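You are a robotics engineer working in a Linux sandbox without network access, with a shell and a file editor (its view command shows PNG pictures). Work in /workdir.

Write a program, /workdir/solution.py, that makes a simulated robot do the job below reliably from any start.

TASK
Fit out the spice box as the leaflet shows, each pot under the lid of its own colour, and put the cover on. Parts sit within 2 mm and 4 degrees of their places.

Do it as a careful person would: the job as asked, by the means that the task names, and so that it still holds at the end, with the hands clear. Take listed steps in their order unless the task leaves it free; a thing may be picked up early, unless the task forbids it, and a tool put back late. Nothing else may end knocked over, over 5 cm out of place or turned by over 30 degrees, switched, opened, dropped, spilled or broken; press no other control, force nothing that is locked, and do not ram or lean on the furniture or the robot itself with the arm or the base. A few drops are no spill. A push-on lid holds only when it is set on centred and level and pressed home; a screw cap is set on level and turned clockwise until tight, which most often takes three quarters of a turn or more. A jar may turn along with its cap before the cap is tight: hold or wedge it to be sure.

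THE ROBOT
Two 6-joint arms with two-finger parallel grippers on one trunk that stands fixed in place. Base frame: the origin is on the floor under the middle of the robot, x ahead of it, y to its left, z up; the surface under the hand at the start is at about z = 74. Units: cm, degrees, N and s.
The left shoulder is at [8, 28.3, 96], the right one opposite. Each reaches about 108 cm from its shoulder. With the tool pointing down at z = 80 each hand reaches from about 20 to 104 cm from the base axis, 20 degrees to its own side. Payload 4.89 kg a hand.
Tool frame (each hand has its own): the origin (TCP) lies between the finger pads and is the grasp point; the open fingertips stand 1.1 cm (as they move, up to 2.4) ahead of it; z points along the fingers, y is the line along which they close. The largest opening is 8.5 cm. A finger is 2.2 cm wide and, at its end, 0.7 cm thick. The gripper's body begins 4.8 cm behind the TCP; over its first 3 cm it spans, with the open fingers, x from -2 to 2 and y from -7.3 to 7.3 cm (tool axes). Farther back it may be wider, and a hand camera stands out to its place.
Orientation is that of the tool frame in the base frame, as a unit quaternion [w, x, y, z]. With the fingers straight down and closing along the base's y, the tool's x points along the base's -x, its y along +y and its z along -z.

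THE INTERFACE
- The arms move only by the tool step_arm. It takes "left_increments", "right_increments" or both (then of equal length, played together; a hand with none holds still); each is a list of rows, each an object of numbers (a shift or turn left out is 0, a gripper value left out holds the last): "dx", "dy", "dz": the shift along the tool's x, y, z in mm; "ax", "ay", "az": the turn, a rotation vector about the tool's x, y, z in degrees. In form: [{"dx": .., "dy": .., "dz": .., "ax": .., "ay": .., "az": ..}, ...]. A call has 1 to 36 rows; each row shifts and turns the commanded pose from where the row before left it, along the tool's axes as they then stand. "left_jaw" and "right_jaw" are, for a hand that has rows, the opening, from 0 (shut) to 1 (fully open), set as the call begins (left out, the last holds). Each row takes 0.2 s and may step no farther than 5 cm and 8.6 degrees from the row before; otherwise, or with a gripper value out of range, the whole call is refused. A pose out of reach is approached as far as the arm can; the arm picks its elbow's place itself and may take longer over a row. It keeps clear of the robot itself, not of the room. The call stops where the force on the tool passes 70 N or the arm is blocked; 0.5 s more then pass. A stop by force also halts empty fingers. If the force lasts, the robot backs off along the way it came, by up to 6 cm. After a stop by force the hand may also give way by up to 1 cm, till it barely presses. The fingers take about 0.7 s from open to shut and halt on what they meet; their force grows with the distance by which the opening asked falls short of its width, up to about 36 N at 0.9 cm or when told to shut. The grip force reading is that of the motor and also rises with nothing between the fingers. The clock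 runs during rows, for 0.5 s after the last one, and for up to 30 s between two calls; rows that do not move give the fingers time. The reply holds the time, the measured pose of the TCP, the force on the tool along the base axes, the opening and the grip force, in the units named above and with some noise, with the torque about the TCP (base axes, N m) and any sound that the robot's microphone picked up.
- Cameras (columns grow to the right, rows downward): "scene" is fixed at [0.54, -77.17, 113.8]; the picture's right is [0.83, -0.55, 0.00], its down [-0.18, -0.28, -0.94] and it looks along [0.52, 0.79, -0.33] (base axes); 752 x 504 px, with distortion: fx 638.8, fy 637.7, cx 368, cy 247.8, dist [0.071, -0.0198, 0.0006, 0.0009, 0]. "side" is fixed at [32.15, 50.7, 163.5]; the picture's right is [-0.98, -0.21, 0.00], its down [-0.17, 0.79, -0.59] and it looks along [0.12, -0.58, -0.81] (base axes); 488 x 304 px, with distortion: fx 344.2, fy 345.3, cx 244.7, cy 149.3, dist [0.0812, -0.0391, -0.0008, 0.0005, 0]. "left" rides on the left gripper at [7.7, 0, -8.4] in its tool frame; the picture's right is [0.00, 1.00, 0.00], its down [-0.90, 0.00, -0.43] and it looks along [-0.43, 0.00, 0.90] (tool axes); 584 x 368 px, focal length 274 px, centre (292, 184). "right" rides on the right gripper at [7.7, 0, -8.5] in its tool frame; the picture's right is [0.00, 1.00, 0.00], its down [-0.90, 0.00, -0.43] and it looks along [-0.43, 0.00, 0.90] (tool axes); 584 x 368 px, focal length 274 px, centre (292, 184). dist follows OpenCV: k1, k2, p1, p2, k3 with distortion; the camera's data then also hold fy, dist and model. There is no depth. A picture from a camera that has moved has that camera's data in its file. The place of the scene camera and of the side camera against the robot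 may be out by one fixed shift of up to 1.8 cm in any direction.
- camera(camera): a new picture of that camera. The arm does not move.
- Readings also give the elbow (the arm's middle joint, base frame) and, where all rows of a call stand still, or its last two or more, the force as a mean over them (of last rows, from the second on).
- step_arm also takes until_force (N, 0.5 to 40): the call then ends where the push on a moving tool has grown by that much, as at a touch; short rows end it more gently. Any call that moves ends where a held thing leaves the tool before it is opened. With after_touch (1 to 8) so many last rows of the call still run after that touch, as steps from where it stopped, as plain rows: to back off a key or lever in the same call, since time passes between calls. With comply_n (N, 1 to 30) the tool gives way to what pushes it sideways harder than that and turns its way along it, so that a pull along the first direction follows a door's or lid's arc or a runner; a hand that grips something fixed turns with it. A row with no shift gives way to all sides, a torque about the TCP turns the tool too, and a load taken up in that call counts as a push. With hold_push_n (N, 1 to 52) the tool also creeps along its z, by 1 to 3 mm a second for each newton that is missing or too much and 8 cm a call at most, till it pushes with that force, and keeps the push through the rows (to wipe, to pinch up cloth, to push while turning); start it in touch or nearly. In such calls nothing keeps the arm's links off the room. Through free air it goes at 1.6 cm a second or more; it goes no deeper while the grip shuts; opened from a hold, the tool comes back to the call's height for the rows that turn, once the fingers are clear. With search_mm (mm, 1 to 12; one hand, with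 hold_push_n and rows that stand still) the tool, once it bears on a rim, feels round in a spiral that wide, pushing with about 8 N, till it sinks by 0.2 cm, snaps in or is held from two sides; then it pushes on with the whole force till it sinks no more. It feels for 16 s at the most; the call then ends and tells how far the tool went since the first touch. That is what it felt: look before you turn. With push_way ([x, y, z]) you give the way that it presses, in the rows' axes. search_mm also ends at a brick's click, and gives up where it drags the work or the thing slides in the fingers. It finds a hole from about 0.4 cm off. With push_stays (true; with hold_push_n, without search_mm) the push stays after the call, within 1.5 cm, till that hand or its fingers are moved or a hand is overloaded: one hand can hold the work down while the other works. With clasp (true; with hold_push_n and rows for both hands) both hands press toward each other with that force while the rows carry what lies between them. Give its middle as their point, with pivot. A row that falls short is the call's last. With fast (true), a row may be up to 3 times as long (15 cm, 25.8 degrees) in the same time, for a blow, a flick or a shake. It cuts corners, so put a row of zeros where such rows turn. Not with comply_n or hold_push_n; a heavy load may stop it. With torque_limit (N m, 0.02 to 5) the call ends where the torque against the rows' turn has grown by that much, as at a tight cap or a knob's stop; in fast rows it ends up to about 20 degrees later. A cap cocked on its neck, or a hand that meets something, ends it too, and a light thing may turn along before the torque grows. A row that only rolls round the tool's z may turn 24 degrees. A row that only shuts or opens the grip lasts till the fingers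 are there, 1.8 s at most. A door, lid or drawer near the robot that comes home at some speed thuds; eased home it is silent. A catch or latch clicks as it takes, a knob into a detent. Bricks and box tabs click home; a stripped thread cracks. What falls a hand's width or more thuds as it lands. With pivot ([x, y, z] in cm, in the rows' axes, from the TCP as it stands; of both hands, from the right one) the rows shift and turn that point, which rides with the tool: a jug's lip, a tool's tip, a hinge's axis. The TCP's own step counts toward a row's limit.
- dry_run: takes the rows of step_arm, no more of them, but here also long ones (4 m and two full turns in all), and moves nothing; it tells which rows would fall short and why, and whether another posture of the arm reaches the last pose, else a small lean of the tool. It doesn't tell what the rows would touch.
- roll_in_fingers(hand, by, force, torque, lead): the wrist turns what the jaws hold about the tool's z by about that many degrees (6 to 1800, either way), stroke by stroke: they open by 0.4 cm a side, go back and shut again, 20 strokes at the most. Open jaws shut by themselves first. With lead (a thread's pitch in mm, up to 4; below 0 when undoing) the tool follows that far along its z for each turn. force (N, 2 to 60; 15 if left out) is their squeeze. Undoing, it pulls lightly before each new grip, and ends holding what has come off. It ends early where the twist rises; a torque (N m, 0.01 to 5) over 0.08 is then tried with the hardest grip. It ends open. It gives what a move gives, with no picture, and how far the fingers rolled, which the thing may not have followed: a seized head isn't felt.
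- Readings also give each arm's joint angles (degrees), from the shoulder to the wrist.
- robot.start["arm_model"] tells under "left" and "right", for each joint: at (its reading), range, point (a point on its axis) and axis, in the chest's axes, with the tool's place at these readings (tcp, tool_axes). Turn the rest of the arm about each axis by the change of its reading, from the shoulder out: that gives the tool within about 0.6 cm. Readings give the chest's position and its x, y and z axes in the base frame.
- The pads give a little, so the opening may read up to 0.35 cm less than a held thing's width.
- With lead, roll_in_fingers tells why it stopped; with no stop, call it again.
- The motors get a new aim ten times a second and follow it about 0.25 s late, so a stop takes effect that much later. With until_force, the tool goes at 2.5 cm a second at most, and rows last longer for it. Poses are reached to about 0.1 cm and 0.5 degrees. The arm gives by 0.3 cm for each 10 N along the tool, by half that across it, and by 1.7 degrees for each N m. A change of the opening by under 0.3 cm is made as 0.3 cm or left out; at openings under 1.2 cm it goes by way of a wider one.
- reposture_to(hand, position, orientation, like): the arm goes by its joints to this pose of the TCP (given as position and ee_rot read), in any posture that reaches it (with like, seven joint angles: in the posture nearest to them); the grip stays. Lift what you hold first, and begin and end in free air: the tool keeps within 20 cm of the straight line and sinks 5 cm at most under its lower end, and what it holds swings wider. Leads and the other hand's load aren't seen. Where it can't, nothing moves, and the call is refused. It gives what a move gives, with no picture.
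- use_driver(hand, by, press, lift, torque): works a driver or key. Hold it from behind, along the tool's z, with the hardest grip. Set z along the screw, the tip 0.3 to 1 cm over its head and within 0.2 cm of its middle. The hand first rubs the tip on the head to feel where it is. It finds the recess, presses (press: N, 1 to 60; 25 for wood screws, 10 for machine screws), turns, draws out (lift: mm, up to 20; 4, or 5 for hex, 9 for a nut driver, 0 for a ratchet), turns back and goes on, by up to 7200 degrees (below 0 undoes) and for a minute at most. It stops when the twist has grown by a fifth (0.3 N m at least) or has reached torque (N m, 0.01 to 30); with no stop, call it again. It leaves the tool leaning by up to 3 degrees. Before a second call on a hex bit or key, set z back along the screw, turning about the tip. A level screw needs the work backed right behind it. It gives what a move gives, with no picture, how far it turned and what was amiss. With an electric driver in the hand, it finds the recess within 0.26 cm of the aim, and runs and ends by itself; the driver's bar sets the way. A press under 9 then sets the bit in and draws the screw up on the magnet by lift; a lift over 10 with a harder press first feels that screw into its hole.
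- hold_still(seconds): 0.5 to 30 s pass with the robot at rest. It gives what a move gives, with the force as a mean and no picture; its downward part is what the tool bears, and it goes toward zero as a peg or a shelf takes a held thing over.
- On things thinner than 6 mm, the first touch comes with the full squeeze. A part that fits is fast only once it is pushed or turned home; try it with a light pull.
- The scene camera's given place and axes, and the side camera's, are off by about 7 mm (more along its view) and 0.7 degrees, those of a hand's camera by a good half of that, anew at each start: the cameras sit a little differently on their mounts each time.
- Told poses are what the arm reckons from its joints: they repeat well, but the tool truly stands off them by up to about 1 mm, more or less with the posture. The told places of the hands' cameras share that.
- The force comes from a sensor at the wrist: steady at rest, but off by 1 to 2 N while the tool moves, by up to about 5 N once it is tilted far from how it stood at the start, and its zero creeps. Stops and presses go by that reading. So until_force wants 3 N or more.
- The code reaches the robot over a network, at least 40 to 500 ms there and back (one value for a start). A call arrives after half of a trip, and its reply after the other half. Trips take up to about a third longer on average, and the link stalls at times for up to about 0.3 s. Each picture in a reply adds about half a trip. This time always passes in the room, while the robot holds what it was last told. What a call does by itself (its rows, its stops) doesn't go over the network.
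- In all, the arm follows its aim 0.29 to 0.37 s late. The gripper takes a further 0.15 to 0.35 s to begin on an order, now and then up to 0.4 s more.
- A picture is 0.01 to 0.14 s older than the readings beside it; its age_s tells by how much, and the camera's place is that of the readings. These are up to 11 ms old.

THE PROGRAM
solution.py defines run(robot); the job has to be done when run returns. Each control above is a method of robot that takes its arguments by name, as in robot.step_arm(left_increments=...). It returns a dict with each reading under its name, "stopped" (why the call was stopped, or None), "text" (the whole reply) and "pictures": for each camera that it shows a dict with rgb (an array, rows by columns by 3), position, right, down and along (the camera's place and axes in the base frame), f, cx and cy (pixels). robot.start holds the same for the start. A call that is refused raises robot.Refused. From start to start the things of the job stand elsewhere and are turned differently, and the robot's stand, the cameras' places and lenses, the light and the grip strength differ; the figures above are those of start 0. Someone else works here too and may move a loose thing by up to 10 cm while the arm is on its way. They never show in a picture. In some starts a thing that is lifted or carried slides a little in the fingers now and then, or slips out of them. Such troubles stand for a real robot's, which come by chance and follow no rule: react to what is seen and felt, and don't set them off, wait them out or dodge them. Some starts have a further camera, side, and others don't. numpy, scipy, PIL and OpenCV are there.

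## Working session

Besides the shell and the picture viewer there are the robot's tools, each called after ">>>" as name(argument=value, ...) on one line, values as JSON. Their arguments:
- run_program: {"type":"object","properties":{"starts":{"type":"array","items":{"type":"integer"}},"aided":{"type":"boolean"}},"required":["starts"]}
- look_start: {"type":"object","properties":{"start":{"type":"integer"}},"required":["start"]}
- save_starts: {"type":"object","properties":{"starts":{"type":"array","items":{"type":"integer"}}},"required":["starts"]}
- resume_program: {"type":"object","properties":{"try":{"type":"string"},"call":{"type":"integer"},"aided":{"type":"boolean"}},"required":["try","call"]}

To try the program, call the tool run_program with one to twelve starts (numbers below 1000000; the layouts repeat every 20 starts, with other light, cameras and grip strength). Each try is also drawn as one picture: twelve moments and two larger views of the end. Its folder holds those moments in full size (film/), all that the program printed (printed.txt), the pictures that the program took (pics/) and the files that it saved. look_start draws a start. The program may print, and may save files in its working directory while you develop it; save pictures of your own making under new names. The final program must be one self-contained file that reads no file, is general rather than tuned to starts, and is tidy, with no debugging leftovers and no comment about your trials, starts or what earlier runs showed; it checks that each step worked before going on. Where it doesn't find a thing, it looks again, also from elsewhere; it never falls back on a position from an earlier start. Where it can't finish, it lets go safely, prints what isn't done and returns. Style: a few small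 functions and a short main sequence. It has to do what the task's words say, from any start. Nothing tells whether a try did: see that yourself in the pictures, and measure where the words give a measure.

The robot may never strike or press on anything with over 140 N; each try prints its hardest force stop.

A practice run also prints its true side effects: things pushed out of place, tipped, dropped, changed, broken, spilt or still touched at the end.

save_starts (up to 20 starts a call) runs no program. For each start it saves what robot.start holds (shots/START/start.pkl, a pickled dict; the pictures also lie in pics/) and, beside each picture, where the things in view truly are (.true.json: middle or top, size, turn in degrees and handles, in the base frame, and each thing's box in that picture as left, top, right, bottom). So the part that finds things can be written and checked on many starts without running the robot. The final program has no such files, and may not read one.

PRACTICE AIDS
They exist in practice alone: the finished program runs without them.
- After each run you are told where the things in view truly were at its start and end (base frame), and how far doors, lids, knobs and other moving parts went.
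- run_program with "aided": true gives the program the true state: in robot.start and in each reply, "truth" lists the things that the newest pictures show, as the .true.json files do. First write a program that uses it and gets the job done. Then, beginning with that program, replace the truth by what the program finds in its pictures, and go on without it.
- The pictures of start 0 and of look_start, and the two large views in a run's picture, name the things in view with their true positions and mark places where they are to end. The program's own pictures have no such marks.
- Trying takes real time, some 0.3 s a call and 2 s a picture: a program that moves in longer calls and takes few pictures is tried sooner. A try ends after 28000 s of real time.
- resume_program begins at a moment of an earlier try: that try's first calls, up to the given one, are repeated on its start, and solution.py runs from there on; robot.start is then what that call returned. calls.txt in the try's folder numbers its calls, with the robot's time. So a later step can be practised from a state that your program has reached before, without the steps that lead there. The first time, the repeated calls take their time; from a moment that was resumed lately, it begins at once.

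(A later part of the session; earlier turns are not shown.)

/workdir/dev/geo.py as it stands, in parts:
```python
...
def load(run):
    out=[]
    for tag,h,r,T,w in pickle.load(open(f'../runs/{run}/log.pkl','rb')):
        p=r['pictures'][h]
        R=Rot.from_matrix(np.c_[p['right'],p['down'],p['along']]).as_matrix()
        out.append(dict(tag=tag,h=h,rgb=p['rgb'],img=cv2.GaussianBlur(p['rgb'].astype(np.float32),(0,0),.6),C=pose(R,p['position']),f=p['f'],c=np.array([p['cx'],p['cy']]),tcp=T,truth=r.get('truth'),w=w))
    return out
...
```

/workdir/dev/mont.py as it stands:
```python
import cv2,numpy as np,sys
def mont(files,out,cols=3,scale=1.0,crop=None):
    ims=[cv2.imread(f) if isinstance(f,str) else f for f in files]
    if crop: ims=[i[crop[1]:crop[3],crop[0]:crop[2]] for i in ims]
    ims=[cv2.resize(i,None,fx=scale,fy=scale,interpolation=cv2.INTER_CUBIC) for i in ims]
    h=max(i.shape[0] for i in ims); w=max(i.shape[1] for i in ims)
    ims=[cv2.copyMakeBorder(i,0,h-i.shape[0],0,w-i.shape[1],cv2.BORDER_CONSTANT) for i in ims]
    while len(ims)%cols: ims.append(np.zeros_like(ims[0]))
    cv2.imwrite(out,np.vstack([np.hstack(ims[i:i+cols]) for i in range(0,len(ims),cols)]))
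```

View /workdir/pics/b.png

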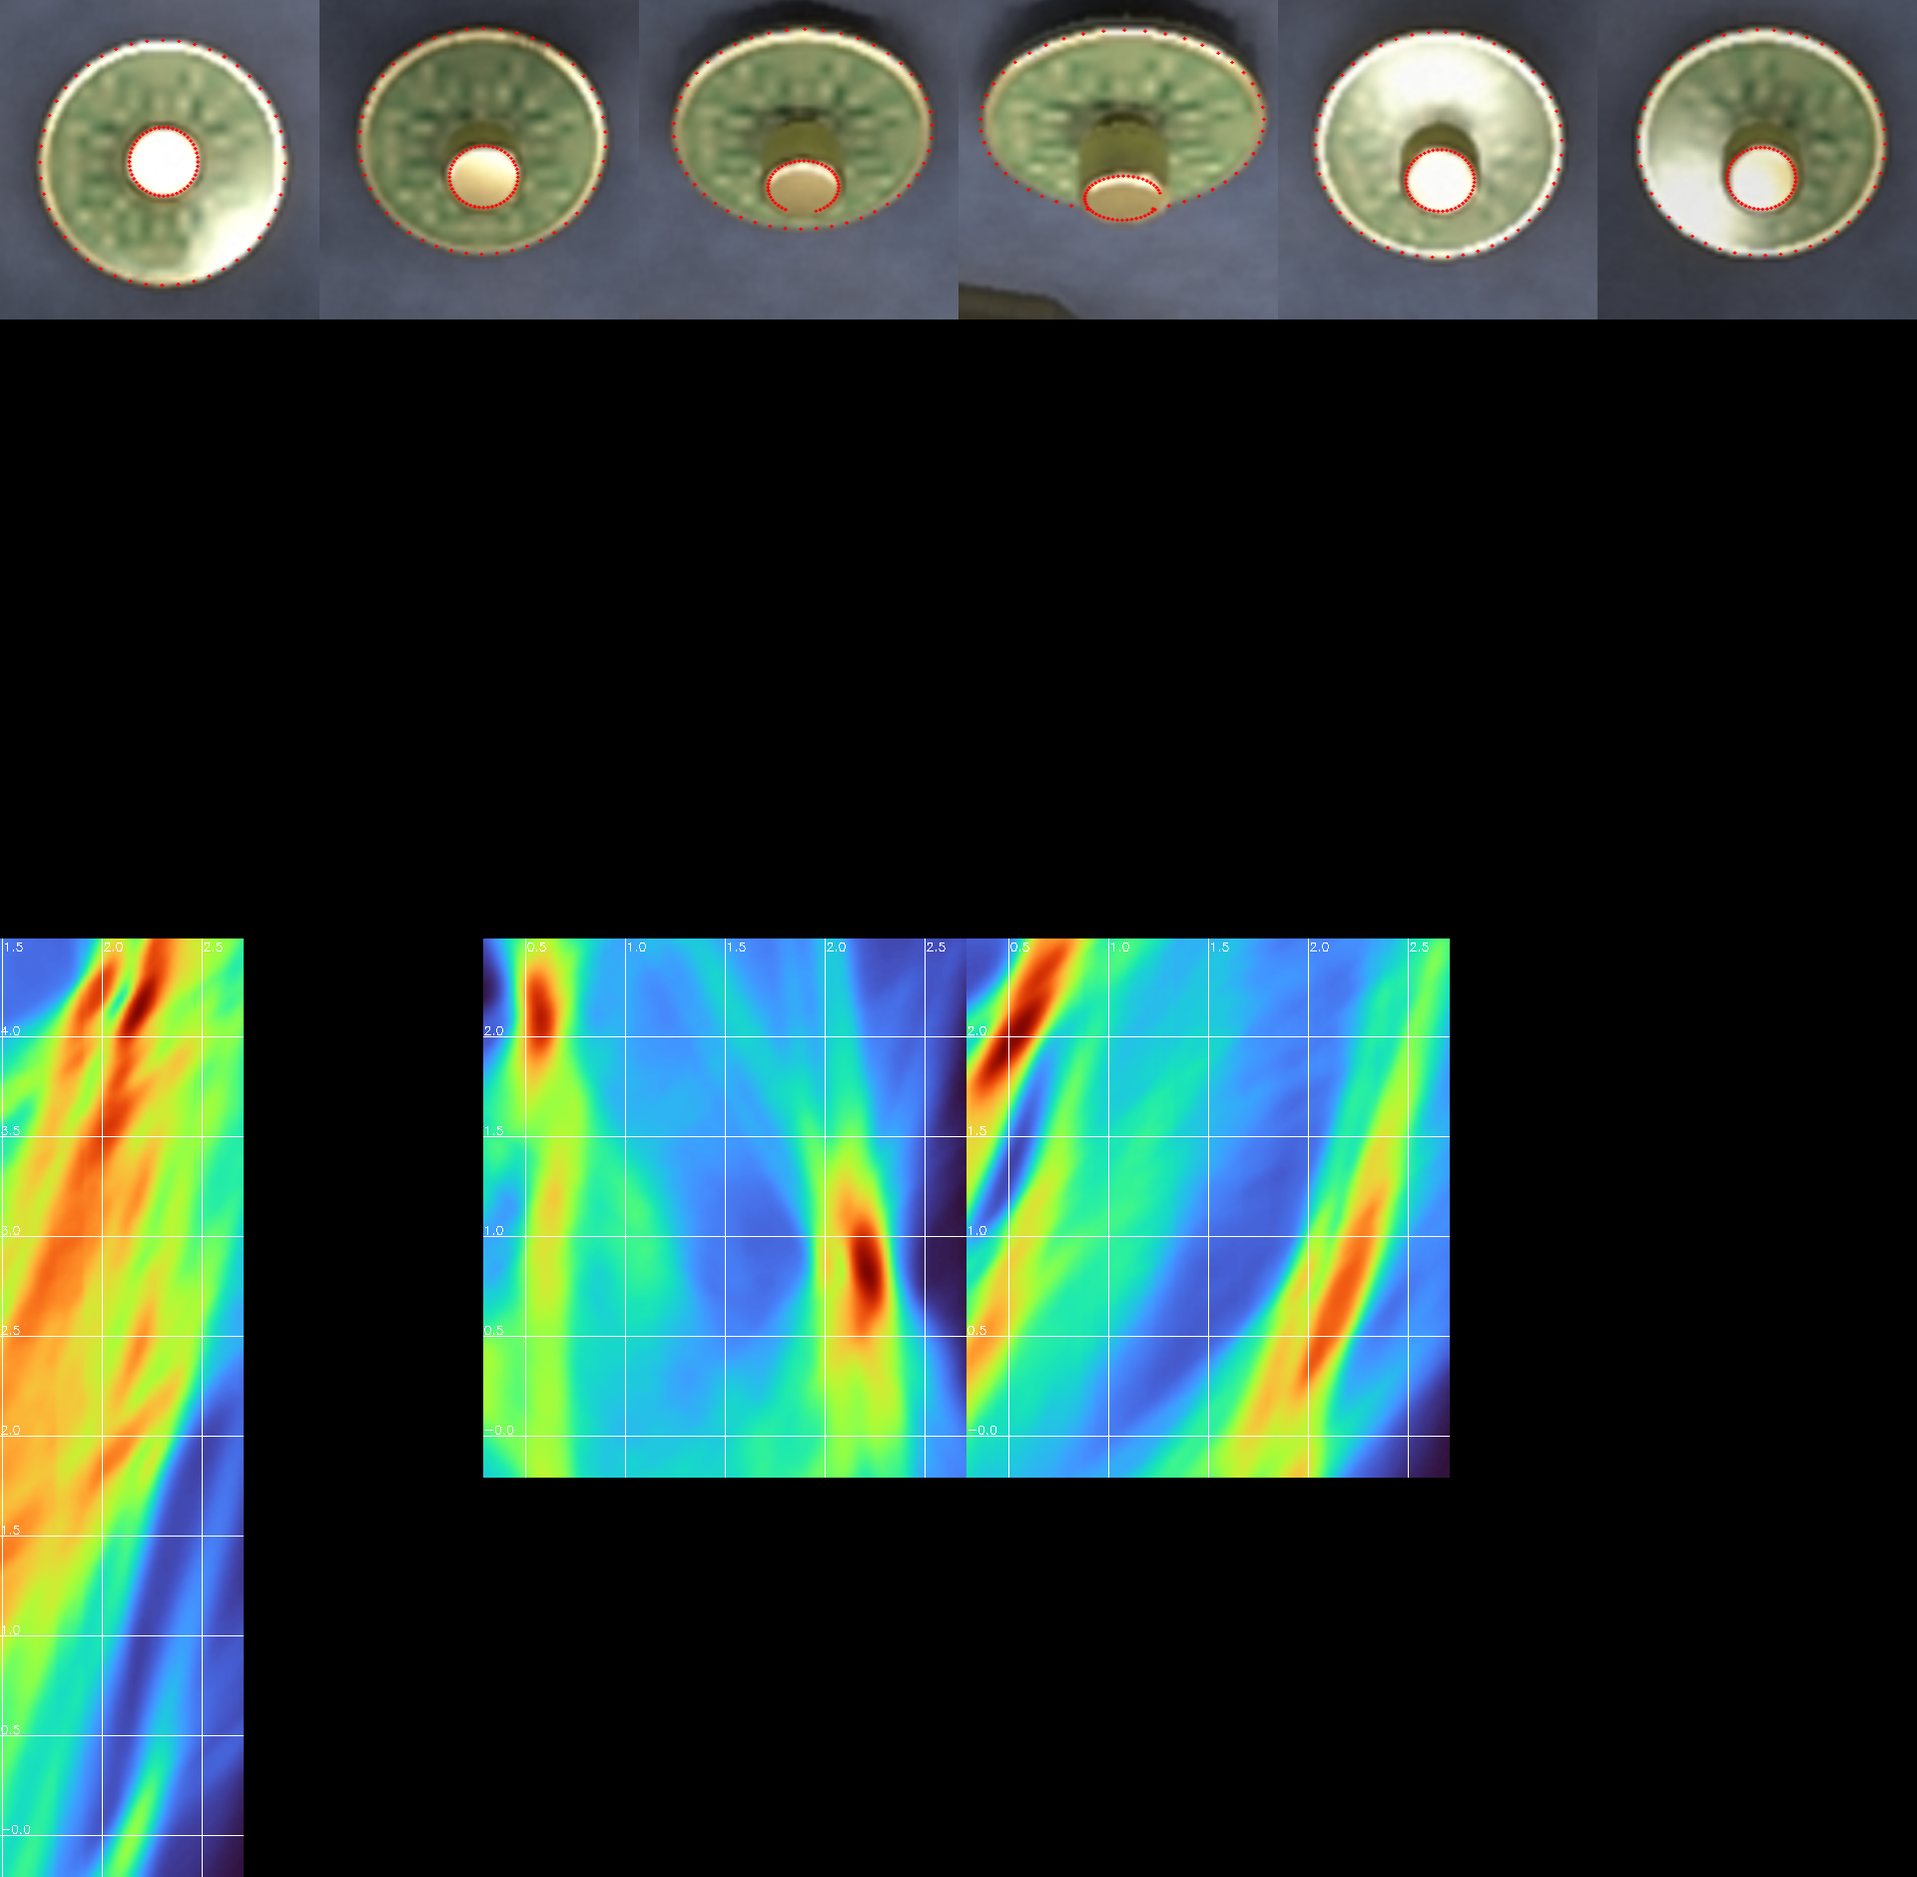

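View /workdir/pics/c.png

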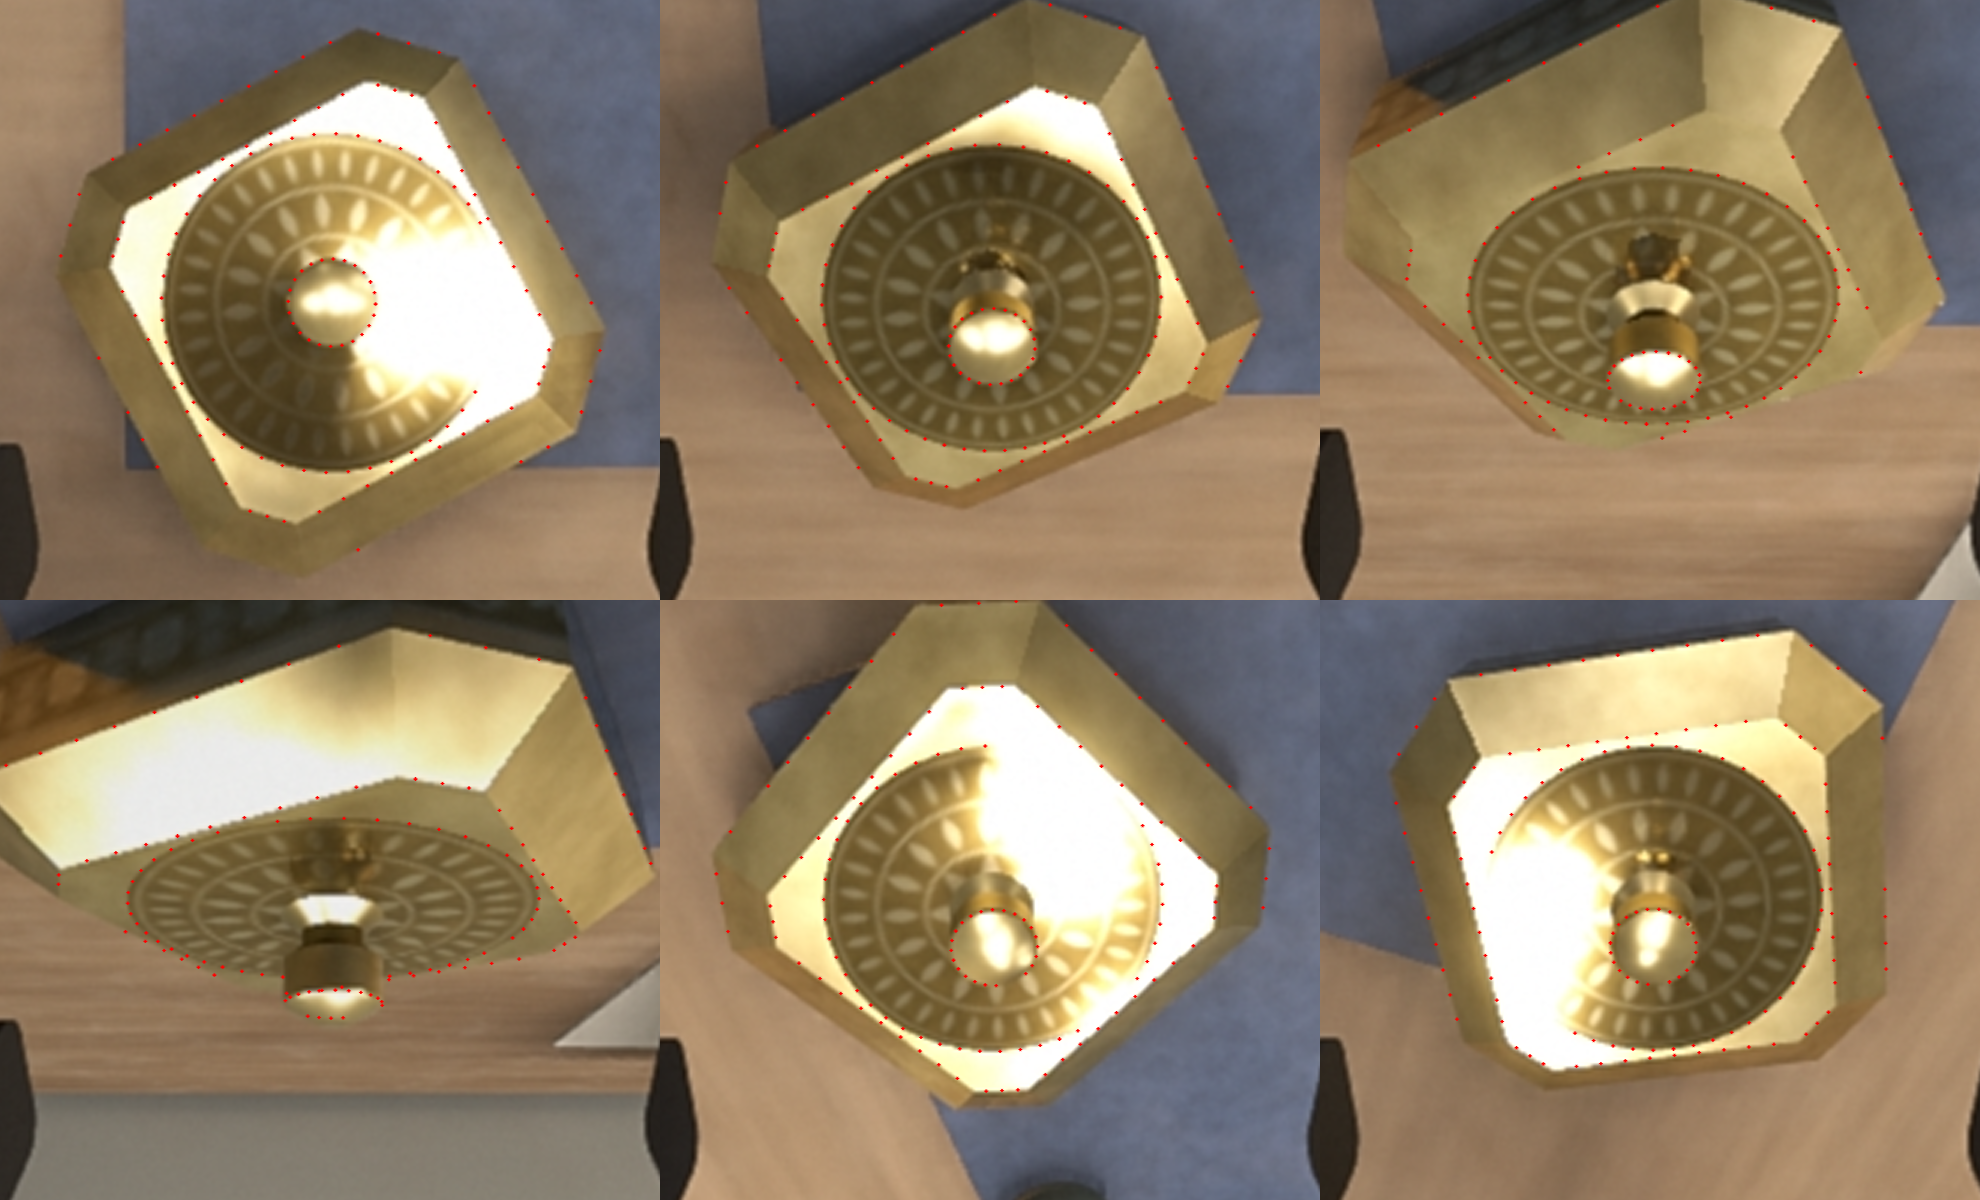

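```bash
cd /workdir/dev && cat > core.py <<'E'
import cv2
import numpy as np
from scipy.spatial.transform import Rotation

DOWN = np.diag([-1.0, 1.0, -1.0, 1.0])
LENS = np.array([7.7, 0.0, -8.45])
GAZE = np.array([-0.43, 0.0, 0.903])
ALWAYS = (-9, 9)


def frame(x=0.0, y=0.0, z=0.0, ax=0.0, ay=0.0, az=0.0):
    """Rigid transform from a shift (cm) and a rotation vector (degrees)."""
    T = np.eye(4)
    T[:3, :3] = cv2.Rodrigues(np.radians([ax, ay, az]))[0]
    T[:3, 3] = x, y, z
    return T


def unframe(T):
    return np.r_[T[:3, 3], Rotation.from_matrix(T[:3, :3]).as_rotvec(degrees=True)]


inv = np.linalg.inv


def loop(points, out, sign, seen):
    return np.c_[points, out, np.tile([sign, *seen], (len(points), 1))]


def ring(r, z, sign, seen=ALWAYS, at=(0, 0), n=40):
    a = np.arange(n) * 2 * np.pi / n
    out = np.c_[np.cos(a), np.sin(a), 0 * a]
    return loop(out * r + [*at, z], out, sign, seen)


def octagon(half, z, sign, seen=ALWAYS):
    corner = half + 1.2
    side = corner * 2 ** 0.5 - half
    points, outs = [], []
    for k in range(8):
        reach, length, n = (corner, (half - side) / 2 ** 0.5, 4) if k % 2 else (half, side, 12)
        R = frame(az=45 * k)[:3, :3]
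        points += [R @ (reach, s * length, z) for s in np.linspace(-1, 1, 2 * n + 1)[1::2] * 0.9]
        outs += [R[:, 0]] * n
    return loop(points, outs, sign, seen)


WELLS = {"red": (3.1, 3.1), "green": (3.1, -3.1), "blue": (-3.1, -3.1), "white": (-3.1, 3.1)}
SHAPES = {
    "base": np.vstack([octagon(6.63, 2.38, 1, (-0.55, 9)), octagon(5.61, 0.45, 1, (-9, -0.15)),
                       octagon(6.0, 1.7, 1, (-9, -0.3))]),
    "plate": np.vstack([octagon(5.94, 0.3, 1)] + [ring(2.24, 0.3, -1, at=w, n=32) for w in WELLS.values()]),
    "pot": np.vstack([ring(2.22, 4.2, 1), ring(1.98, 4.2, -1), ring(2.2, 2.0, 0, (0.25, 9)), ring(2.17, 0.03, 0, (0.25, 9))]),
    "lid": np.vstack([ring(2.2, 0.87, 1), ring(0.58, 2.13, 1, n=16)]),
    "cover": np.vstack([octagon(6.61, 3.2, 0, (-1.0, 9)), octagon(4.82, 4.6, 0), ring(4.6, 4.6, -1, n=56)]),
}


class View:
    def __init__(self, picture, tool, width):
        self.rgb = picture["rgb"]
        self.image = cv2.GaussianBlur(self.rgb.astype(np.float32), (0, 0), 0.6)
        self.f, self.centre = picture["f"], np.array([picture["cx"], picture["cy"]]) - 0.5
        self.told = np.eye(4)
        self.told[:3, :3] = Rotation.from_matrix(np.c_[picture["right"], picture["down"], picture["along"]]).as_matrix()
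        self.told[:3, 3] = picture["position"]
        self.pose, self.tool, self.width = self.told, tool, width
        self.free = self.unhidden()

    def project(self, points, pose=None):
        pose = self.pose if pose is None else pose
        q = (points - pose[:3, 3]) @ pose[:3, :3]
        return q[..., :2] / np.maximum(q[..., 2:], 0.1) * self.f + self.centre

    def unhidden(self):
        dark = cv2.blur(self.rgb.max(2), (3, 3))
        mask = np.ones(self.rgb.shape[:2], np.uint8)
        tip = tip_reach(self.width)
        for side in (-1, 1):
            box = [(x, side * (self.width / 2 + y), tip + z, 1) for x in (-1.3, 1.3)
                   for y, z in ((-0.3, 0.3), (1.0, 0.3), (-0.3, -5), (3.0, -5))]
            cv2.fillConvexPoly(mask, cv2.convexHull(self.project((box @ self.tool.T)[:, :3]).astype(np.int32)), 0)
        mask[:2] = mask[-2:] = mask[:, :2] = mask[:, -2:] = 0
        return mask

    def sample(self, image, pixels):
        return cv2.remap(image, pixels.astype(np.float32), None, cv2.INTER_LINEAR)


def tip_reach(width):
    """How far the fingertips stand ahead of the TCP at this opening."""
    return 2.4 - 5.715 + np.sqrt(5.715 ** 2 - (width / 2 - 0.62) ** 2)


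def place_points(T, points):
    return points @ T[:3, :3].T + T[:3, 3]


def outline(view, shape, T):
    """Pixels, outward normals and visibility of a shape's edge points."""
    points, out = place_points(T, shape[:, :3]), shape[:, 3:6] @ T[:3, :3].T
    sight = view.pose[:3, 3] - points
    slope = (sight * out).sum(1) / np.maximum(sight @ T[:3, 2], 1e-3)
    pixels = view.project(points)
    along = view.project(points + 0.01 * np.cross(T[:3, 2], out)) - pixels
    normal = np.c_[-along[:, 1], along[:, 0]] / np.hypot(*along.T)[:, None]
    seen = (slope > shape[:, 7]) & (slope < shape[:, 8]) & (view.sample(view.free, pixels[None])[0] > 0)
    return pixels, normal, seen


def match(view, shape, T, reach):
    """Nearest clear picture edge along each point's normal, within reach pixels."""
    pixels, normal, seen = outline(view, shape, T)
    steps = np.arange(-reach - 1.0, reach + 1.01, 0.25)
    profile = view.sample(view.image, pixels[:, None] + steps[:, None] * normal[:, None])
    change, steps = profile[:, 4:] - profile[:, :-4], steps[2:-2]
    sign = shape[:, 6:7]
    strength = np.where(sign == 0, np.sqrt((change ** 2).mean(2)), -sign * change.mean(2))
    strength[:, 1:-1][(strength[:, 1:-1] < strength[:, 2:]) | (strength[:, 1:-1] < strength[:, :-2])] *= 1.0
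    best = (strength * np.exp(-0.5 * (steps / reach) ** 2)).argmax(1)
    peak = strength[np.arange(len(best)), best]
    weight = np.clip(strength - 0.6 * peak[:, None], 0, None) * (abs(steps - steps[best, None]) < 1.3)
    offset = (weight * steps).sum(1) / (weight.sum(1) + 1e-9)
    found = seen & (peak > 4) & (abs(offset) < reach)
    return pixels + offset[:, None] * normal, normal, found, seen, offset


def refine(views, shape, T, slack, reaches=(5, 3, 2, 1.5), mount_slack=None):
    slack = np.r_[slack, [] if mount_slack is None else mount_slack]
    x = np.zeros(len(slack))
    for reach in reaches:
        matches = [match(v, shape, T @ frame(*x[:6]), reach) for v in views]

        def errors(x):
            points, mount = place_points(T @ frame(*x[:6]), shape[:, :3]), frame(*x[6:])
            return np.concatenate([((v.project(points, v.pose if mount_slack is None else v.told @ mount) - m[0]) * m[1]).sum(1)[m[2]]
                                   for v, m in zip(views, matches)])

        e = errors(x)
        J = np.array([errors(x + d) - e for d in np.eye(len(x)) * 1e-3]).T * 1e3
        step = np.zeros(len(x))
        for _ in range(8):
            w = 1 / (1 + ((e + J @ step) / max(0.4, reach / 5)) ** 2)
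            step = -np.linalg.solve((J.T * w) @ J + np.diag(slack ** -2.0), (J.T * w) @ e + x / slack ** 2)
        x += step
        if mount_slack is not None:
            for v in views:
                v.pose = v.told @ frame(*x[6:])
    T = T @ frame(*x[:6])
    matches = [match(v, shape, T, 2.5) for v in views]
    support = sum((m[2] & (abs(m[4]) < 0.8)).sum() for m in matches) / max(1, sum(m[3].sum() for m in matches))
    return T, support


class Arm:
    def __init__(self, robot, side):
        self.robot, self.side, self.reply = robot, side, robot.start
        self.mount = np.eye(4)
        self.aim = self.pose

    def read(self, name):
        return self.reply[f"{self.side}_{name}"]

    @property
    def pose(self):
        T = frame(*self.read("position"))
        T[:3, :3] = Rotation.from_quat(self.read("ee_rot"), scalar_first=True).as_matrix()
        return T

    def rows(self, goals, stride=4.0):
        rows, at = [], self.aim
        for goal in goals:
            shift, turn = goal[:3, 3] - at[:3, 3], unframe(inv(at) @ goal)[3:]
            n = int(max(1, np.ceil(np.linalg.norm(shift) / stride), np.ceil(np.linalg.norm(turn) / 8)))
            for i in range(n):
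                local = (at @ frame(0, 0, 0, *turn * i / n))[:3, :3].T @ shift
                rows.append(dict(zip(("dx", "dy", "dz", "ax", "ay", "az"), map(float, np.r_[local * 10, turn] / n))))
            at = goal
        return rows

    def step(self, rows, opening=None, **options):
        if opening is not None:
            options[f"{self.side}_jaw"] = float(np.clip(opening / 8.5, 0, 1))
        self.reply = self.robot.step_arm(**{f"{self.side}_increments": rows}, **options)

    def move(self, *goals, stride=4.0, still=0, **options):
        rows = self.rows(goals, stride) + [{}] * still
        for i in range(0, len(rows), 36):
            self.step(rows[i:i + 36], **options)
            if self.reply["stopped"]:
                break
        miss = unframe(inv(goals[-1]) @ self.pose)
        there = not self.reply["stopped"] and np.linalg.norm(miss[:3]) < 0.6 and np.linalg.norm(miss[3:]) < 2
        self.aim = goals[-1] if there else self.pose
        return there

    def look(self):
        view = View(self.robot.camera(camera=self.side)["pictures"][self.side], self.pose, self.read("width"))
        view.pose = view.told @ self.mount
        return view


def viewpoint(target, distance, yaw, pitch):
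    """Tool pose from which the hand camera looks at the target; at pitch 25 it looks straight down."""
    T = frame(az=yaw) @ frame(ay=pitch) @ DOWN
    T[:3, 3] = target - T[:3, :3] @ (LENS + distance * GAZE)
    return T
E
cat > dbg.py <<'E'

import pickle as _pk
LOG = []
_look = Arm.look
def _logged(self, *a, **k):
    v = _look(self, *a, **k)
    LOG.append(dict(side=self.side, rgb=v.rgb, told=v.told, pose=v.pose, tool=v.tool, width=v.width, f=v.f, centre=v.centre, t=self.reply.get('time_s'), tag=TAG[0]))
    return v
TAG = ['']
Arm.look = _logged
def fmt(T): return np.round(unframe(T), 2).tolist()
E
cat > exp2.py <<'E'

def run(robot):
    try: main(robot)
    finally: _pk.dump(LOG, open('log.pkl', 'wb'))
def main(robot):
    th = {t['name']: t for t in robot.start['truth']}
    def guess(n):
        t = th[n]; return frame(t['centre'][0], t['centre'][1], t['foot_top_z'][0], az=(t['yaw'] + 45) % 90 - 45)
    L, R = Arm(robot, 'left'), Arm(robot, 'right')
    park = {'left': frame(45, 45, 100) @ DOWN, 'right': frame(45, -45, 100) @ DOWN}
    base = {}
    for a, o in ((R, L), (L, R)):
        o.move(park[o.side]); B = guess('spice box base'); vs = []; TAG[0] = 'cal'
        for d, y, p in ((30, 0, 25), (22, -70, 0), (21, 0, -15), (22, 70, 0), (20, 0, 25)):
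            a.move(viewpoint(B[:3, 3] + [0, 0, 1.5], d, y, p), still=2); vs.append(a.look())
        B, s = refine(vs, SHAPES['base'], B, [1, 1, 1, 1, 1, 5], (8, 6, 4, 3, 2, 2, 1.5), [.5] * 3 + [.5] * 3)
        a.mount = inv(vs[0].told) @ vs[0].pose; base[a.side] = B
        print('cal', a.side, fmt(a.mount), fmt(B), s)
    a = L; T0 = frame(*B[:2, 3], 90) @ DOWN; a.move(T0, still=2)
    for ax in range(3):
        out = []
        for i in range(14):
            d = np.zeros(3); d[ax] = .02 * i; a.move(frame(*d) @ T0); out.append(((a.pose[:3, 3] - T0[:3, 3]) * 10).round(1).tolist())
        print('quant', ax, out)
    def pick(a, name, kind, tipz, w, yaw):
        T = guess(name); vs = []; TAG[0] = 'look ' + name
        up = a.aim.copy(); up[2, 3] = 90
        a.move(up, frame(*T[:2, 3], 90) @ DOWN, opening=8.5)
        for d, y, p in ((21, -50, 0), (21, 50, 0)):
            a.move(viewpoint(T[:3, 3] + [0, 0, 2], d, y, p), still=2); vs.append(a.look())
        T, s = refine(vs, SHAPES[kind], T, [1, 1, 1, 5, 5, 5]); print(name, fmt(T), round(s, 2))
        G = T @ frame(z=tipz + tip_reach(w), az=yaw) @ DOWN
        a.move(G @ frame(z=-5), opening=w + 2.5, still=2); TAG[0] = 'pre ' + name; v = a.look()
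        print(' pre', fmt(inv(T) @ refine([v], SHAPES[kind], T, [1, 1, 1, 5, 5, 5])[0]))
        a.move(G, stride=1.5, still=2); H = inv(a.pose) @ T
        a.step([{}] * 6, opening=0); print(' grip', a.read('width'), a.read('gripper_force'), a.read('wrist_force'), 'H', fmt(inv(DOWN) @ H))
        a.move(frame(z=7) @ a.aim, still=3, stride=2); TAG[0] = 'held ' + name; v = a.look()
        T, s = refine([v], SHAPES[kind], a.pose @ H, [.3, .1, .1, 1, 3, 3]); H = inv(a.pose) @ T
        print(' held', fmt(inv(DOWN) @ H), round(s, 2), a.read('wrist_force'))
        return H
    def trials(a, name, kind, H, seat, entry, offs):
        up = a.aim.copy(); up[2, 3] = 90
        for k, (dx, dy) in enumerate(offs):
            goal = lambda z: base[a.side] @ frame(dx, dy, z) @ seat @ inv(H)
            a.move(*([up, goal(7)] if k == 0 else []), goal(entry + .3), still=2, stride=3); TAG[0] = 'hover ' + name; v = a.look()
            T, s = refine([v], SHAPES[kind], a.pose @ H, [.3, .1, .1, 1, 3, 3], (3, 2, 1.5)); H = inv(a.pose) @ T
            B, sb = refine([v], SHAPES['base'][:64], base[a.side], [.1, .1, .01, .01, .01, 1], (3, 2, 1.5))
            print('  hover', fmt(inv(DOWN) @ H), round(s, 2), 'base', fmt(inv(base[a.side]) @ B), round(sb, 2))
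            if kind != 'cover' and sb > .5 and np.linalg.norm(B[:3, 3] - base[a.side][:3, 3]) > .04: base[a.side] = B
            a.move(goal(entry + .15), still=2); rel = lambda: fmt(inv(base[a.side] @ frame(*seat[:3, 3])) @ a.pose @ H @ inv(frame(az=unframe(seat)[5])))
            r0 = rel(); f0 = np.array(a.read('wrist_force'))
            a.move(goal(-.2), stride=.1, until_force=5)
            print('  try', (dx, dy), r0, '->', rel(), (np.array(a.read('wrist_force')) - f0).round(1), a.reply['stopped'])
            if k == 0: print(a.reply['text'][-400:])
        a.step([{}] * 5, opening=a.read('width') + .9)
        a.move(frame(z=6) @ a.aim, stride=2, still=2, opening=None); TAG[0] = 'after ' + name; v = a.look()
        S = base[a.side] @ seat; T, s = refine([v], SHAPES[kind], S, [.3, .3, .3, 3, 3, 3]); print(' after', fmt(inv(S) @ T), s)
    O = [(0, 0), (.1, 0), (0, -.1), (-.16, 0), (0, .16), (.25, 0), (0, 0)]
    H = pick(L, 'well plate', 'plate', 1.3, 1.5, 0); trials(L, 'plate', 'plate', H, frame(z=1.7), 1.3, O)
    H = pick(L, 'green spice pot', 'pot', 2.8, 4.4, 0); trials(L, 'pot', 'pot', H, frame(3.1, -3.1, .45, az=-45), 1.55, O)
    H = pick(L, 'red pot lid', 'lid', 1.25, 1.3, 0); trials(L, 'lid', 'lid', H, frame(3.1, -3.1, 4.05), .6, O)
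    L.move(frame(z=8) @ L.aim, park['left'])
    H = pick(R, 'spice box cover', 'cover', 5.0, 2.1, 0); trials(R, 'cover', 'cover', H, frame(z=2.4), .6, O)
    R.move(frame(z=8) @ R.aim, park['right'])
E
cat core.py dbg.py exp2.py > ../solution.py; python3 - <<'E'
import sys; sys.path.insert(0,'/workdir')
import solution as S, pickle, numpy as np, geo
L=pickle.load(open('../runs/004_start1/log.pkl','rb'))
vs=[S.View(r['pictures'][h],T,w) for tag,h,r,T,w in L[:11]]
import time;t=time.time()
B,s=S.refine(vs,S.SHAPES['base'],S.frame(68.5,0,74.9),[1,1,1,1,1,5],(8,6,4,3,2,2,1.5),[.5]*6)
print(S.fmt(B),s,S.fmt(S.inv(vs[0].told)@vs[0].pose),time.time()-t)
E
```

```text
[68.59, -0.04, 75.02, -0.05, -0.05, 0.1] 0.9018067556952082 [-0.27, 0.25, 0.67, 0.28, 0.21, -0.33] 0.0923469066619873
```

>>> run_program(starts=[1], aided=true)

```text
start 1: the program ran to its end; ended at 420 s after 235 calls; force stops 0; side effects: none; picture: runs/005_start1/film.png
truly, at the start (base frame, cm): well plate middle [68.6, 31.3, 76.5], turned 142.0 degrees; red spice pot middle [79.8, -14.2, 77.0], turned 127.0 degrees; red pot lid middle [81.5, 28.5, 76.0], turned -174.0 degrees; green spice pot middle [60.9, 16.1, 77.0], turned 80.0 degrees; green pot lid middle [63.3, -25.2, 76.0], turned -90.0 degrees; blue spice pot middle [50.9, 16.1, 77.0], turned -61.0 degrees; blue pot lid middle [57.1, -37.6, 75.8], turned 11.0 degrees; white spice pot middle [56.2, -14.0, 77.0], turned 64.0 degrees; white pot lid middle [55.1, 33.1, 76.0], turned -133.0 degrees; spice box cover middle [77.1, -30.3, 78.4], turned 28.0 degrees; spice box base middle [68.5, 0.0, 76.4], turned -90.0 degrees; blue felt board middle [66.5, 0.0, 74.4], turned -90.0 degrees
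truly, at the end (base frame, cm): well plate middle [68.4, -0.1, 78.2], turned -180.0 degrees; red spice pot middle [79.8, -14.2, 77.0], turned 127.0 degrees; red pot lid middle [71.5, -3.2, 80.0], turned 180.0 degrees; green spice pot middle [71.5, -3.2, 77.4], turned 50.0 degrees; green pot lid middle [63.3, -25.2, 76.0], turned -90.0 degrees; blue spice pot middle [50.9, 16.1, 77.0], turned -61.0 degrees; blue pot lid middle [57.1, -37.7, 75.8], turned 11.0 degrees; white spice pot middle [56.2, -14.0, 77.0], turned 64.0 degrees; white pot lid middle [55.1, 33.1, 76.0], turned -133.0 degrees; spice box cover middle [68.4, 0.0, 80.7], turned 0.0 degrees; red pill case middle [58.0, 62.5, 74.9], turned 90.0 degrees; brass paperweight middle [67.0, 62.5, 74.8], turned 100.0 degrees; brown mailer right inner wall middle [63.0, 70.3, 74.1], turned to 0.0 degrees (shut 90.0, open 0.0); brown mailer right wall top middle [63.0, 73.5, 74.1], turned to 0.0 degrees (shut 90.0, open 0.0); brown mailer right front ear middle [54.6, 77.5, 74.1], turned to -0.0 degrees (shut 90.0, open 0.0)
truly, parts that move: brown mailer right inner wall turns from 90 (shut) to 0 (open) degrees: 0 at the start, 0 to 0 on the way, 0 at the end; brown mailer right wall top turns from 90 (shut) to 0 (open) degrees: 0 at the start, 0 to 0 on the way, 0 at the end; brown mailer right front ear turns from 90 (shut) to 0 (open) degrees: -0 at the start, -0 to -0 on the way, -0 at the end; brown mailer right outer wall turns from 90 (shut) to 0 (open) degrees: -0 at the start, -0 to -0 on the way, -0 at the end
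04, -0.3] 0.93 [-0.4, 0.2, -3.5]
  hover [-0.03, -0.05, -7.37, -0.28, 0.04, -0.17] 0.9 base [-0.09, -0.02, -0.0, -0.0, -0.0, -0.06] 0.2
  try (0, 0) [-0.09, 0.16, 0.8, 0.14, -0.04, 0.16] -> [-0.09, 0.18, 0.54, -0.09, 0.08, 0.16] [ 0.4 -0.8  0.9] stopped in row 7 (right hand): the force on the tool changed by as much as was asked; the commanded pose now lies on the row's line, as far along as the tool got
 43.1, 0.0, 73.5, 116.8, 89.8, 23.7]
right_elbow: [32.29, -29.71, 126.99]
right joints allow a turn about the tool's z of: [150.0, -190.0]
chest position: [0.01, -0.01, 96.0]
chest axes: [[1.0, 0.0, 0.0], [0.0, 1.0, 0.0], [0.0, 0.0, 1.0]]
stopped in row 7 (right hand): the force on the tool changed by as much as was asked; the commanded pose now lies on the row's line, as far along as the tool got
  hover [-0.06, -0.1, -7.38, -0.53, 0.24, -0.16] 0.89 base [-0.1, 0.08, 0.0, 0.0, -0.0, -0.06] 0.34
  try (0.1, 0) [0.11, -0.07, 0.76, 0.12, -0.06, 0.16] -> [0.05, -0.05, -0.02, 0.23, -0.29, 0.16] [-1.2  0.7  2.7] None
  hover [-0.2, -0.09, -7.37, -0.6, 1.74, -0.27] 0.96 base [0.1, 0.05, -0.0, 0.0, 0.0, -0.03] 0.34
  try (0, -0.1) [0.03, -0.11, 0.82, 0.52, -0.17, 0.06] -> [0.01, -0.09, -0.06, 0.52, -0.17, 0.06] [-0.5  0.4  0.9] None
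  hover [-0.26, -0.07, -7.39, -0.5, 2.36, -0.16] 0.98 base [0.08, -0.03, -0.0, -0.0, 0.0, 0.14] 0.32
  try (-0.16, 0) [-0.18, 0.01, 0.87, 0.27, 0.11, 0.17] -> [-0.14, -0.03, -0.06, 0.27, 0.11, 0.17] [-0.2  0.2  0.3] None
  hover [-0.27, -0.1, -7.39, -0.45, 2.24, -0.13] 0.94 base [-0.08, -0.0, -0.0, 0.0, -0.0, -0.13] 0.3
  try (0, 0.16) [0.07, 0.19, 0.87, 0.32, -0.01, 0.2] -> [0.07, 0.16, 0.57, 0.21, -0.01, 0.2] [0.1 0.2 0.8] stopped in row 8 (right hand): the force on the tool changed by as much as was asked; the commanded pose now lies on the row's line, as far along as the tool got
  hover [-0.3, -0.11, -7.41, -0.59, 2.64, -0.28] 0.92 base [-0.09, 0.05, -0.0, 0.0, -0.0, -0.03] 0.36
  try (0.25, 0) [0.27, -0.03, 0.72, 0.3, -0.29, -0.41] -> [0.31, -0.01, 0.4, 0.3, -0.18, -0.41] [-0.1  0.3  0.4] stopped in row 7 (right hand): the force on the tool changed by as much as was asked; the commanded pose now lies on the row's line, as far along as the tool got
  hover [-0.58, -0.13, -7.34, -0.68, 5.32, 0.03] 0.98 base [0.15, 0.01, -0.0, -0.0, 0.0, 0.31] 0.34
  try (0, 0) [0.03, -0.03, 0.86, -0.37, -0.03, 0.34] -> [-0.06, -0.06, -0.04, -0.25, -0.14, 0.11] [-0.5 -1.1  1.8] None
 after [-0.09, -0.03, -0.16, 0.11, 0.31, -0.07] 0.935064935064935
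```

```bash
cd /workdir; grep -E "^(cal|quant|well|green|red|spice| pre| grip| held|  hover|  try| after)" runs/005_start1/printed.txt | sed 's/ (.*hand): the force.*//' | cut -c1-330 | head -64; cd dev; python3 -c "
from mont import *
import pickle
L=pickle.load(open('../runs/005_start1/log.pkl','rb'))
seen=set();ims=[]
for l in L:
    if l['tag'][:4] in('held','hove','afte') and l['tag'] not in seen: seen.add(l['tag']);ims.append(l['rgb'][30:340,112:472,::-1])
mont([ims[i] for i in (0,3,6,9,1,4,7,10,2,5,8,11)],'../pics/a.png',4,1.35)
"
```

```text
cal right [-0.28, 0.28, 0.68, 0.33, 0.22, 0.12] [68.62, -0.03, 74.99, 0.04, -0.15, -0.32] 0.8446455505279035
cal left [0.14, -0.07, -0.15, -0.27, 0.1, -0.13] [68.5, -0.11, 74.83, -0.14, -0.08, 0.11] 0.8528951486697965
quant 0 [[-1.2, 0.4, 0.3], [-1.2, 0.4, 0.3], [0.4, 0.6, 0.4], [0.3, 0.5, 0.4], [0.3, 0.5, 0.4], [0.3, 0.5, 0.4], [0.3, 0.5, 0.4], [0.3, 0.5, 0.4], [0.9, -0.1, 0.3], [1.0, -0.1, 0.4], [1.0, -0.1, 0.3], [1.6, 0.8, 0.4], [1.6, 0.8, 0.4], [1.6, 0.8, 0.4]]
quant 1 [[-0.9, 0.1, 0.3], [-0.9, 0.3, 0.2], [-0.8, 0.3, 0.3], [-0.8, 0.3, 0.3], [-0.3, 1.1, 0.1], [-0.3, 1.0, 0.1], [-0.3, 1.0, 0.1], [-1.0, 1.9, 0.6], [-1.0, 1.8, 0.6], [-1.0, 1.8, 0.6], [-0.3, 2.4, 0.4], [-0.4, 2.4, 0.3], [-0.4, 2.4, 0.3], [-0.4, 2.4, 0.3]]
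quant 2 [[-0.8, 0.0, 0.5], [-0.7, 0.1, 0.5], [-0.7, 0.1, 0.4], [-0.7, 0.1, 0.5], [-0.7, 0.1, 0.4], [-0.7, 0.1, 0.4], [-0.8, 0.2, 1.2], [-0.8, 0.2, 1.0], [-0.8, 0.2, 1.0], [-0.8, 0.2, 1.0], [-0.7, 0.3, 2.1], [-0.7, 0.3, 2.1], [-0.7, 0.3, 2.1], [-0.7, 0.2, 2.1]]
well plate [68.63, 31.18, 74.92, -0.09, -0.03, -37.63] 1.0
 pre [-0.05, -0.0, 0.0, -0.18, 0.09, -0.02]
 grip 1.4 37.4 [-0.7, -0.2, 1.1] H [0.18, 0.06, -3.7, -0.11, -0.31, 0.08]
 held [0.14, -0.0, -3.76, -0.14, -0.23, 0.12] 0.98 [-0.2, 0.5, -2.6]
  hover [0.09, -0.03, -3.68, 0.15, -0.23, 0.08] 0.69 base [-0.01, 0.01, -0.0, -0.0, 0.0, 0.01] 0.91
  try
  hover [0.1, -0.07, -3.72, -0.02, 0.74, -0.08] 0.69 base [-0.02, 0.02, -0.0, 0.0, -0.0, -0.08] 0.93
  try
  hover [0.13, -0.04, -3.71, 0.07, -1.53, 0.12] 0.82 base [-0.02, -0.0, 0.0, -0.0, -0.0, -0.0] 0.8
  try
  hover [0.19, -0.02, -3.69, -0.14, -2.36, -0.11] 0.76 base [0.01, 0.03, 0.0, -0.0, -0.0, -0.27] 1.0
  try
  hover [0.15, -0.05, -3.64, -0.13, -2.09, -0.02] 0.71 base [-0.11, -0.03, 0.0, 0.0, -0.0, -0.19] 0.7
  try
  hover [0.2, -0.02, -3.69, 0.81, -2.12, 0.02] 0.69 base [0.02, -0.01, -0.0, 0.0, -0.0, 0.07] 0.93
  try
  hover [0.4, 0.0, -3.69, 0.67, -9.18, 1.0] 0.77 base [0.01, 0.01, -0.0, 0.0, -0.0, 0.19] 0.82
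  try
 after [0.01, -0.03, 0.09, 0.07, -0.26, 0.11] 0.7083333333333334
green spice pot [60.92, 15.99, 74.89, -0.05, 0.0, -10.0] 0.9
 pre [-0.01, -0.0, -0.05, -0.05, 0.31, 0.0]
 grip 4.28 37.7 [-0.2, 0.0, -0.1] H [-0.02, -0.06, -4.82, 0.29, 0.03, -0.13]
 held [-0.04, 0.01, -4.88, 0.19, 0.03, -0.13] 0.87 [-0.6, 0.2, -1.2]
  hover [-0.04, 0.05, -4.83, 0.39, -0.35, -0.12] 0.67 base [0.0, -0.04, -0.0, 0.0, 0.0, 0.12] 1.0
  try
  hover [-0.07, 0.05, -4.81, 0.69, -0.41, -0.12] 0.68 base [-0.02, 0.03, 0.0, -0.0, -0.0, 0.05] 1.0
  try (0.1, 0) [0.09, -0.05, 1.68, -0.31, -0.18, 0.06] -> [0.11, 0.0, 0.03, -0.25, -0.33, 0.06] [-0.6  0.9  4. ] None
  hover [-0.1, 0.08, -4.78, 0.9, 0.02, -0.11] 0.64 base [-0.0, 0.01, 0.0, -0.0, 0.0, -0.04] 1.0
  try
  hover [-0.05, 0.07, -4.8, 1.08, -0.97, -0.11] 0.65 base [0.01, -0.01, -0.0, 0.0, 0.0, -0.13] 1.0
  try
  hover [0.0, 0.09, -4.76, 0.98, -2.68, -0.14] 0.58 base [-0.0, -0.02, -0.0, 0.0, 0.0, -0.1] 1.0
  try
  hover [-0.02, 0.09, -4.73, 0.97, -3.17, -0.15] 0.7 base [-0.01, -0.01, -0.0, -0.0, 0.0, -0.03] 1.0
  try
  hover [-0.03, 0.1, -4.73, 0.86, -3.2, -0.15] 0.71 base [0.0, -0.0, -0.0, -0.0, 0.0, 0.09] 1.0
  try
 after [0.1, -0.07, 0.04, -0.25, -0.08, -0.0] 0.75
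red pot lid [81.5, 28.36, 74.81, -0.18, 0.83, 6.0] 0.98
 pre [0.05, 0.02, -0.14, 0.19, 0.07, -0.0]
 grip 1.4 37.4 [0.7, -0.2, 0.3] H [-0.13, 0.1, -3.81, -0.28, 0.39, 0.04]
 held [-0.12, -0.03, -3.81, 0.14, 0.23, 0.04] 0.78 [0.0, -0.1, -1.2]
  hover [-0.1, -0.07, -3.79, 0.2, 0.1, 0.05] 0.64 base [-0.01, 0.0, -0.0, -0.0, -0.0, 0.15] 1.0
  try (0, 0) [0.01, -0.13, 0.79, 0.22, -0.27, 0.0] -> [-0.02, -0.11, 0.0, 0.22, -0.16, 0.0] [-0.7  0.1  1.8] None
  hover [-0.07, -0.04, -3.78, 0.06, -0.0, 0.05] 0.61 base [-0.0, 0.03, -0.0, -0.0, -0.0, 0.06] 1.0
  try (0.1, 0) [0.13, -0.03, 0.78, 0.43, -0.04, 0.0] -> [0.15, -0.01, -0.03, 0.43, -0.04, 0.0] [ 0.3 -0.1  1.9] None
  hover [-0.11, -0.05, -3.78, 0.07, 0.21, 0.05] 0.6 base [0.0, 0.01, -0.0, -0.0, -0.0, 0.1] 1.0
  try (0, -0.1) [-0.03, -0.17, 0.84, 0.43, 0.17, 0.0] -> [-0.0, -0.16, -0.04, 0.43, 0.17, 0.0] [-0.5 -0.1  1.3] None
  hover [-0.11, -0.04, -3.78, 0.02, 0.07, 0.05] 0.65 base [-0.01, 0.02, -0.0, -0.0, -0.0, 0.02] 1.0
  try (-0.16, 0) [-0.14, -0.06, 0.93, 0.05, -0.19, 0.0] -> [-0.14, -0.04, -0.01, 0.05, -0.19, 0.0] [ 0.7  0.5 -0.1] None
  hover [-0.11, -0.06, -3.77, 0.04, 0.26, 0.05] 0.75 base [-0.01, 0.01, -0.0, -0.0, -0.0, 0.04] 1.0
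  try (0, 0.16) [-0.0, 0.12, 0.97, 0.41, 0.22, 0.0] -> [0.02, 0.09, -0.0, 0.41, 0.22, 0.0] [-0.7 -0.3  0. ] None
  hover [-0.08, -0.05, -3.76, 0.03, 0.06, 0.05] 0.64 base [-0.01, 0.02, -0.0, -0.0, -0.0, -0.02] 1.0
  try (0.25, 0) [0.19, -0.03, 1.01, 0.39, 0.03, 0.0] -> [0.22, -0.08, 0.11, 0.39, 0.03, 0.0] [ 0.1 -0.6  0.6] None
  hover [-0.1, -0.07, -3.75, 0.06, 0.09, 0.05] 0.68 base [-0.01, 0.01, -0.0, -0.0, 0.0, -0.16] 1.0
  try (0, 0) [-0.03, -0.03, 1.07, 0.43, 0.05, 0.0] -> [0.02, -0.06, 0.15, 0.43, 0.05, 0.0] [-0.4  0.5  0.3] None
 after [0.06, -0.06, -0.15, -0.49, 0.48, -0.0] 0.6071428571428571
spice box cover [77.21, -30.34, 74.98, 0.24, 0.11, 27.85] 0.94
 pre [0.0, 0.01, -0.03, -0.4, -0.19, -0.01]
```

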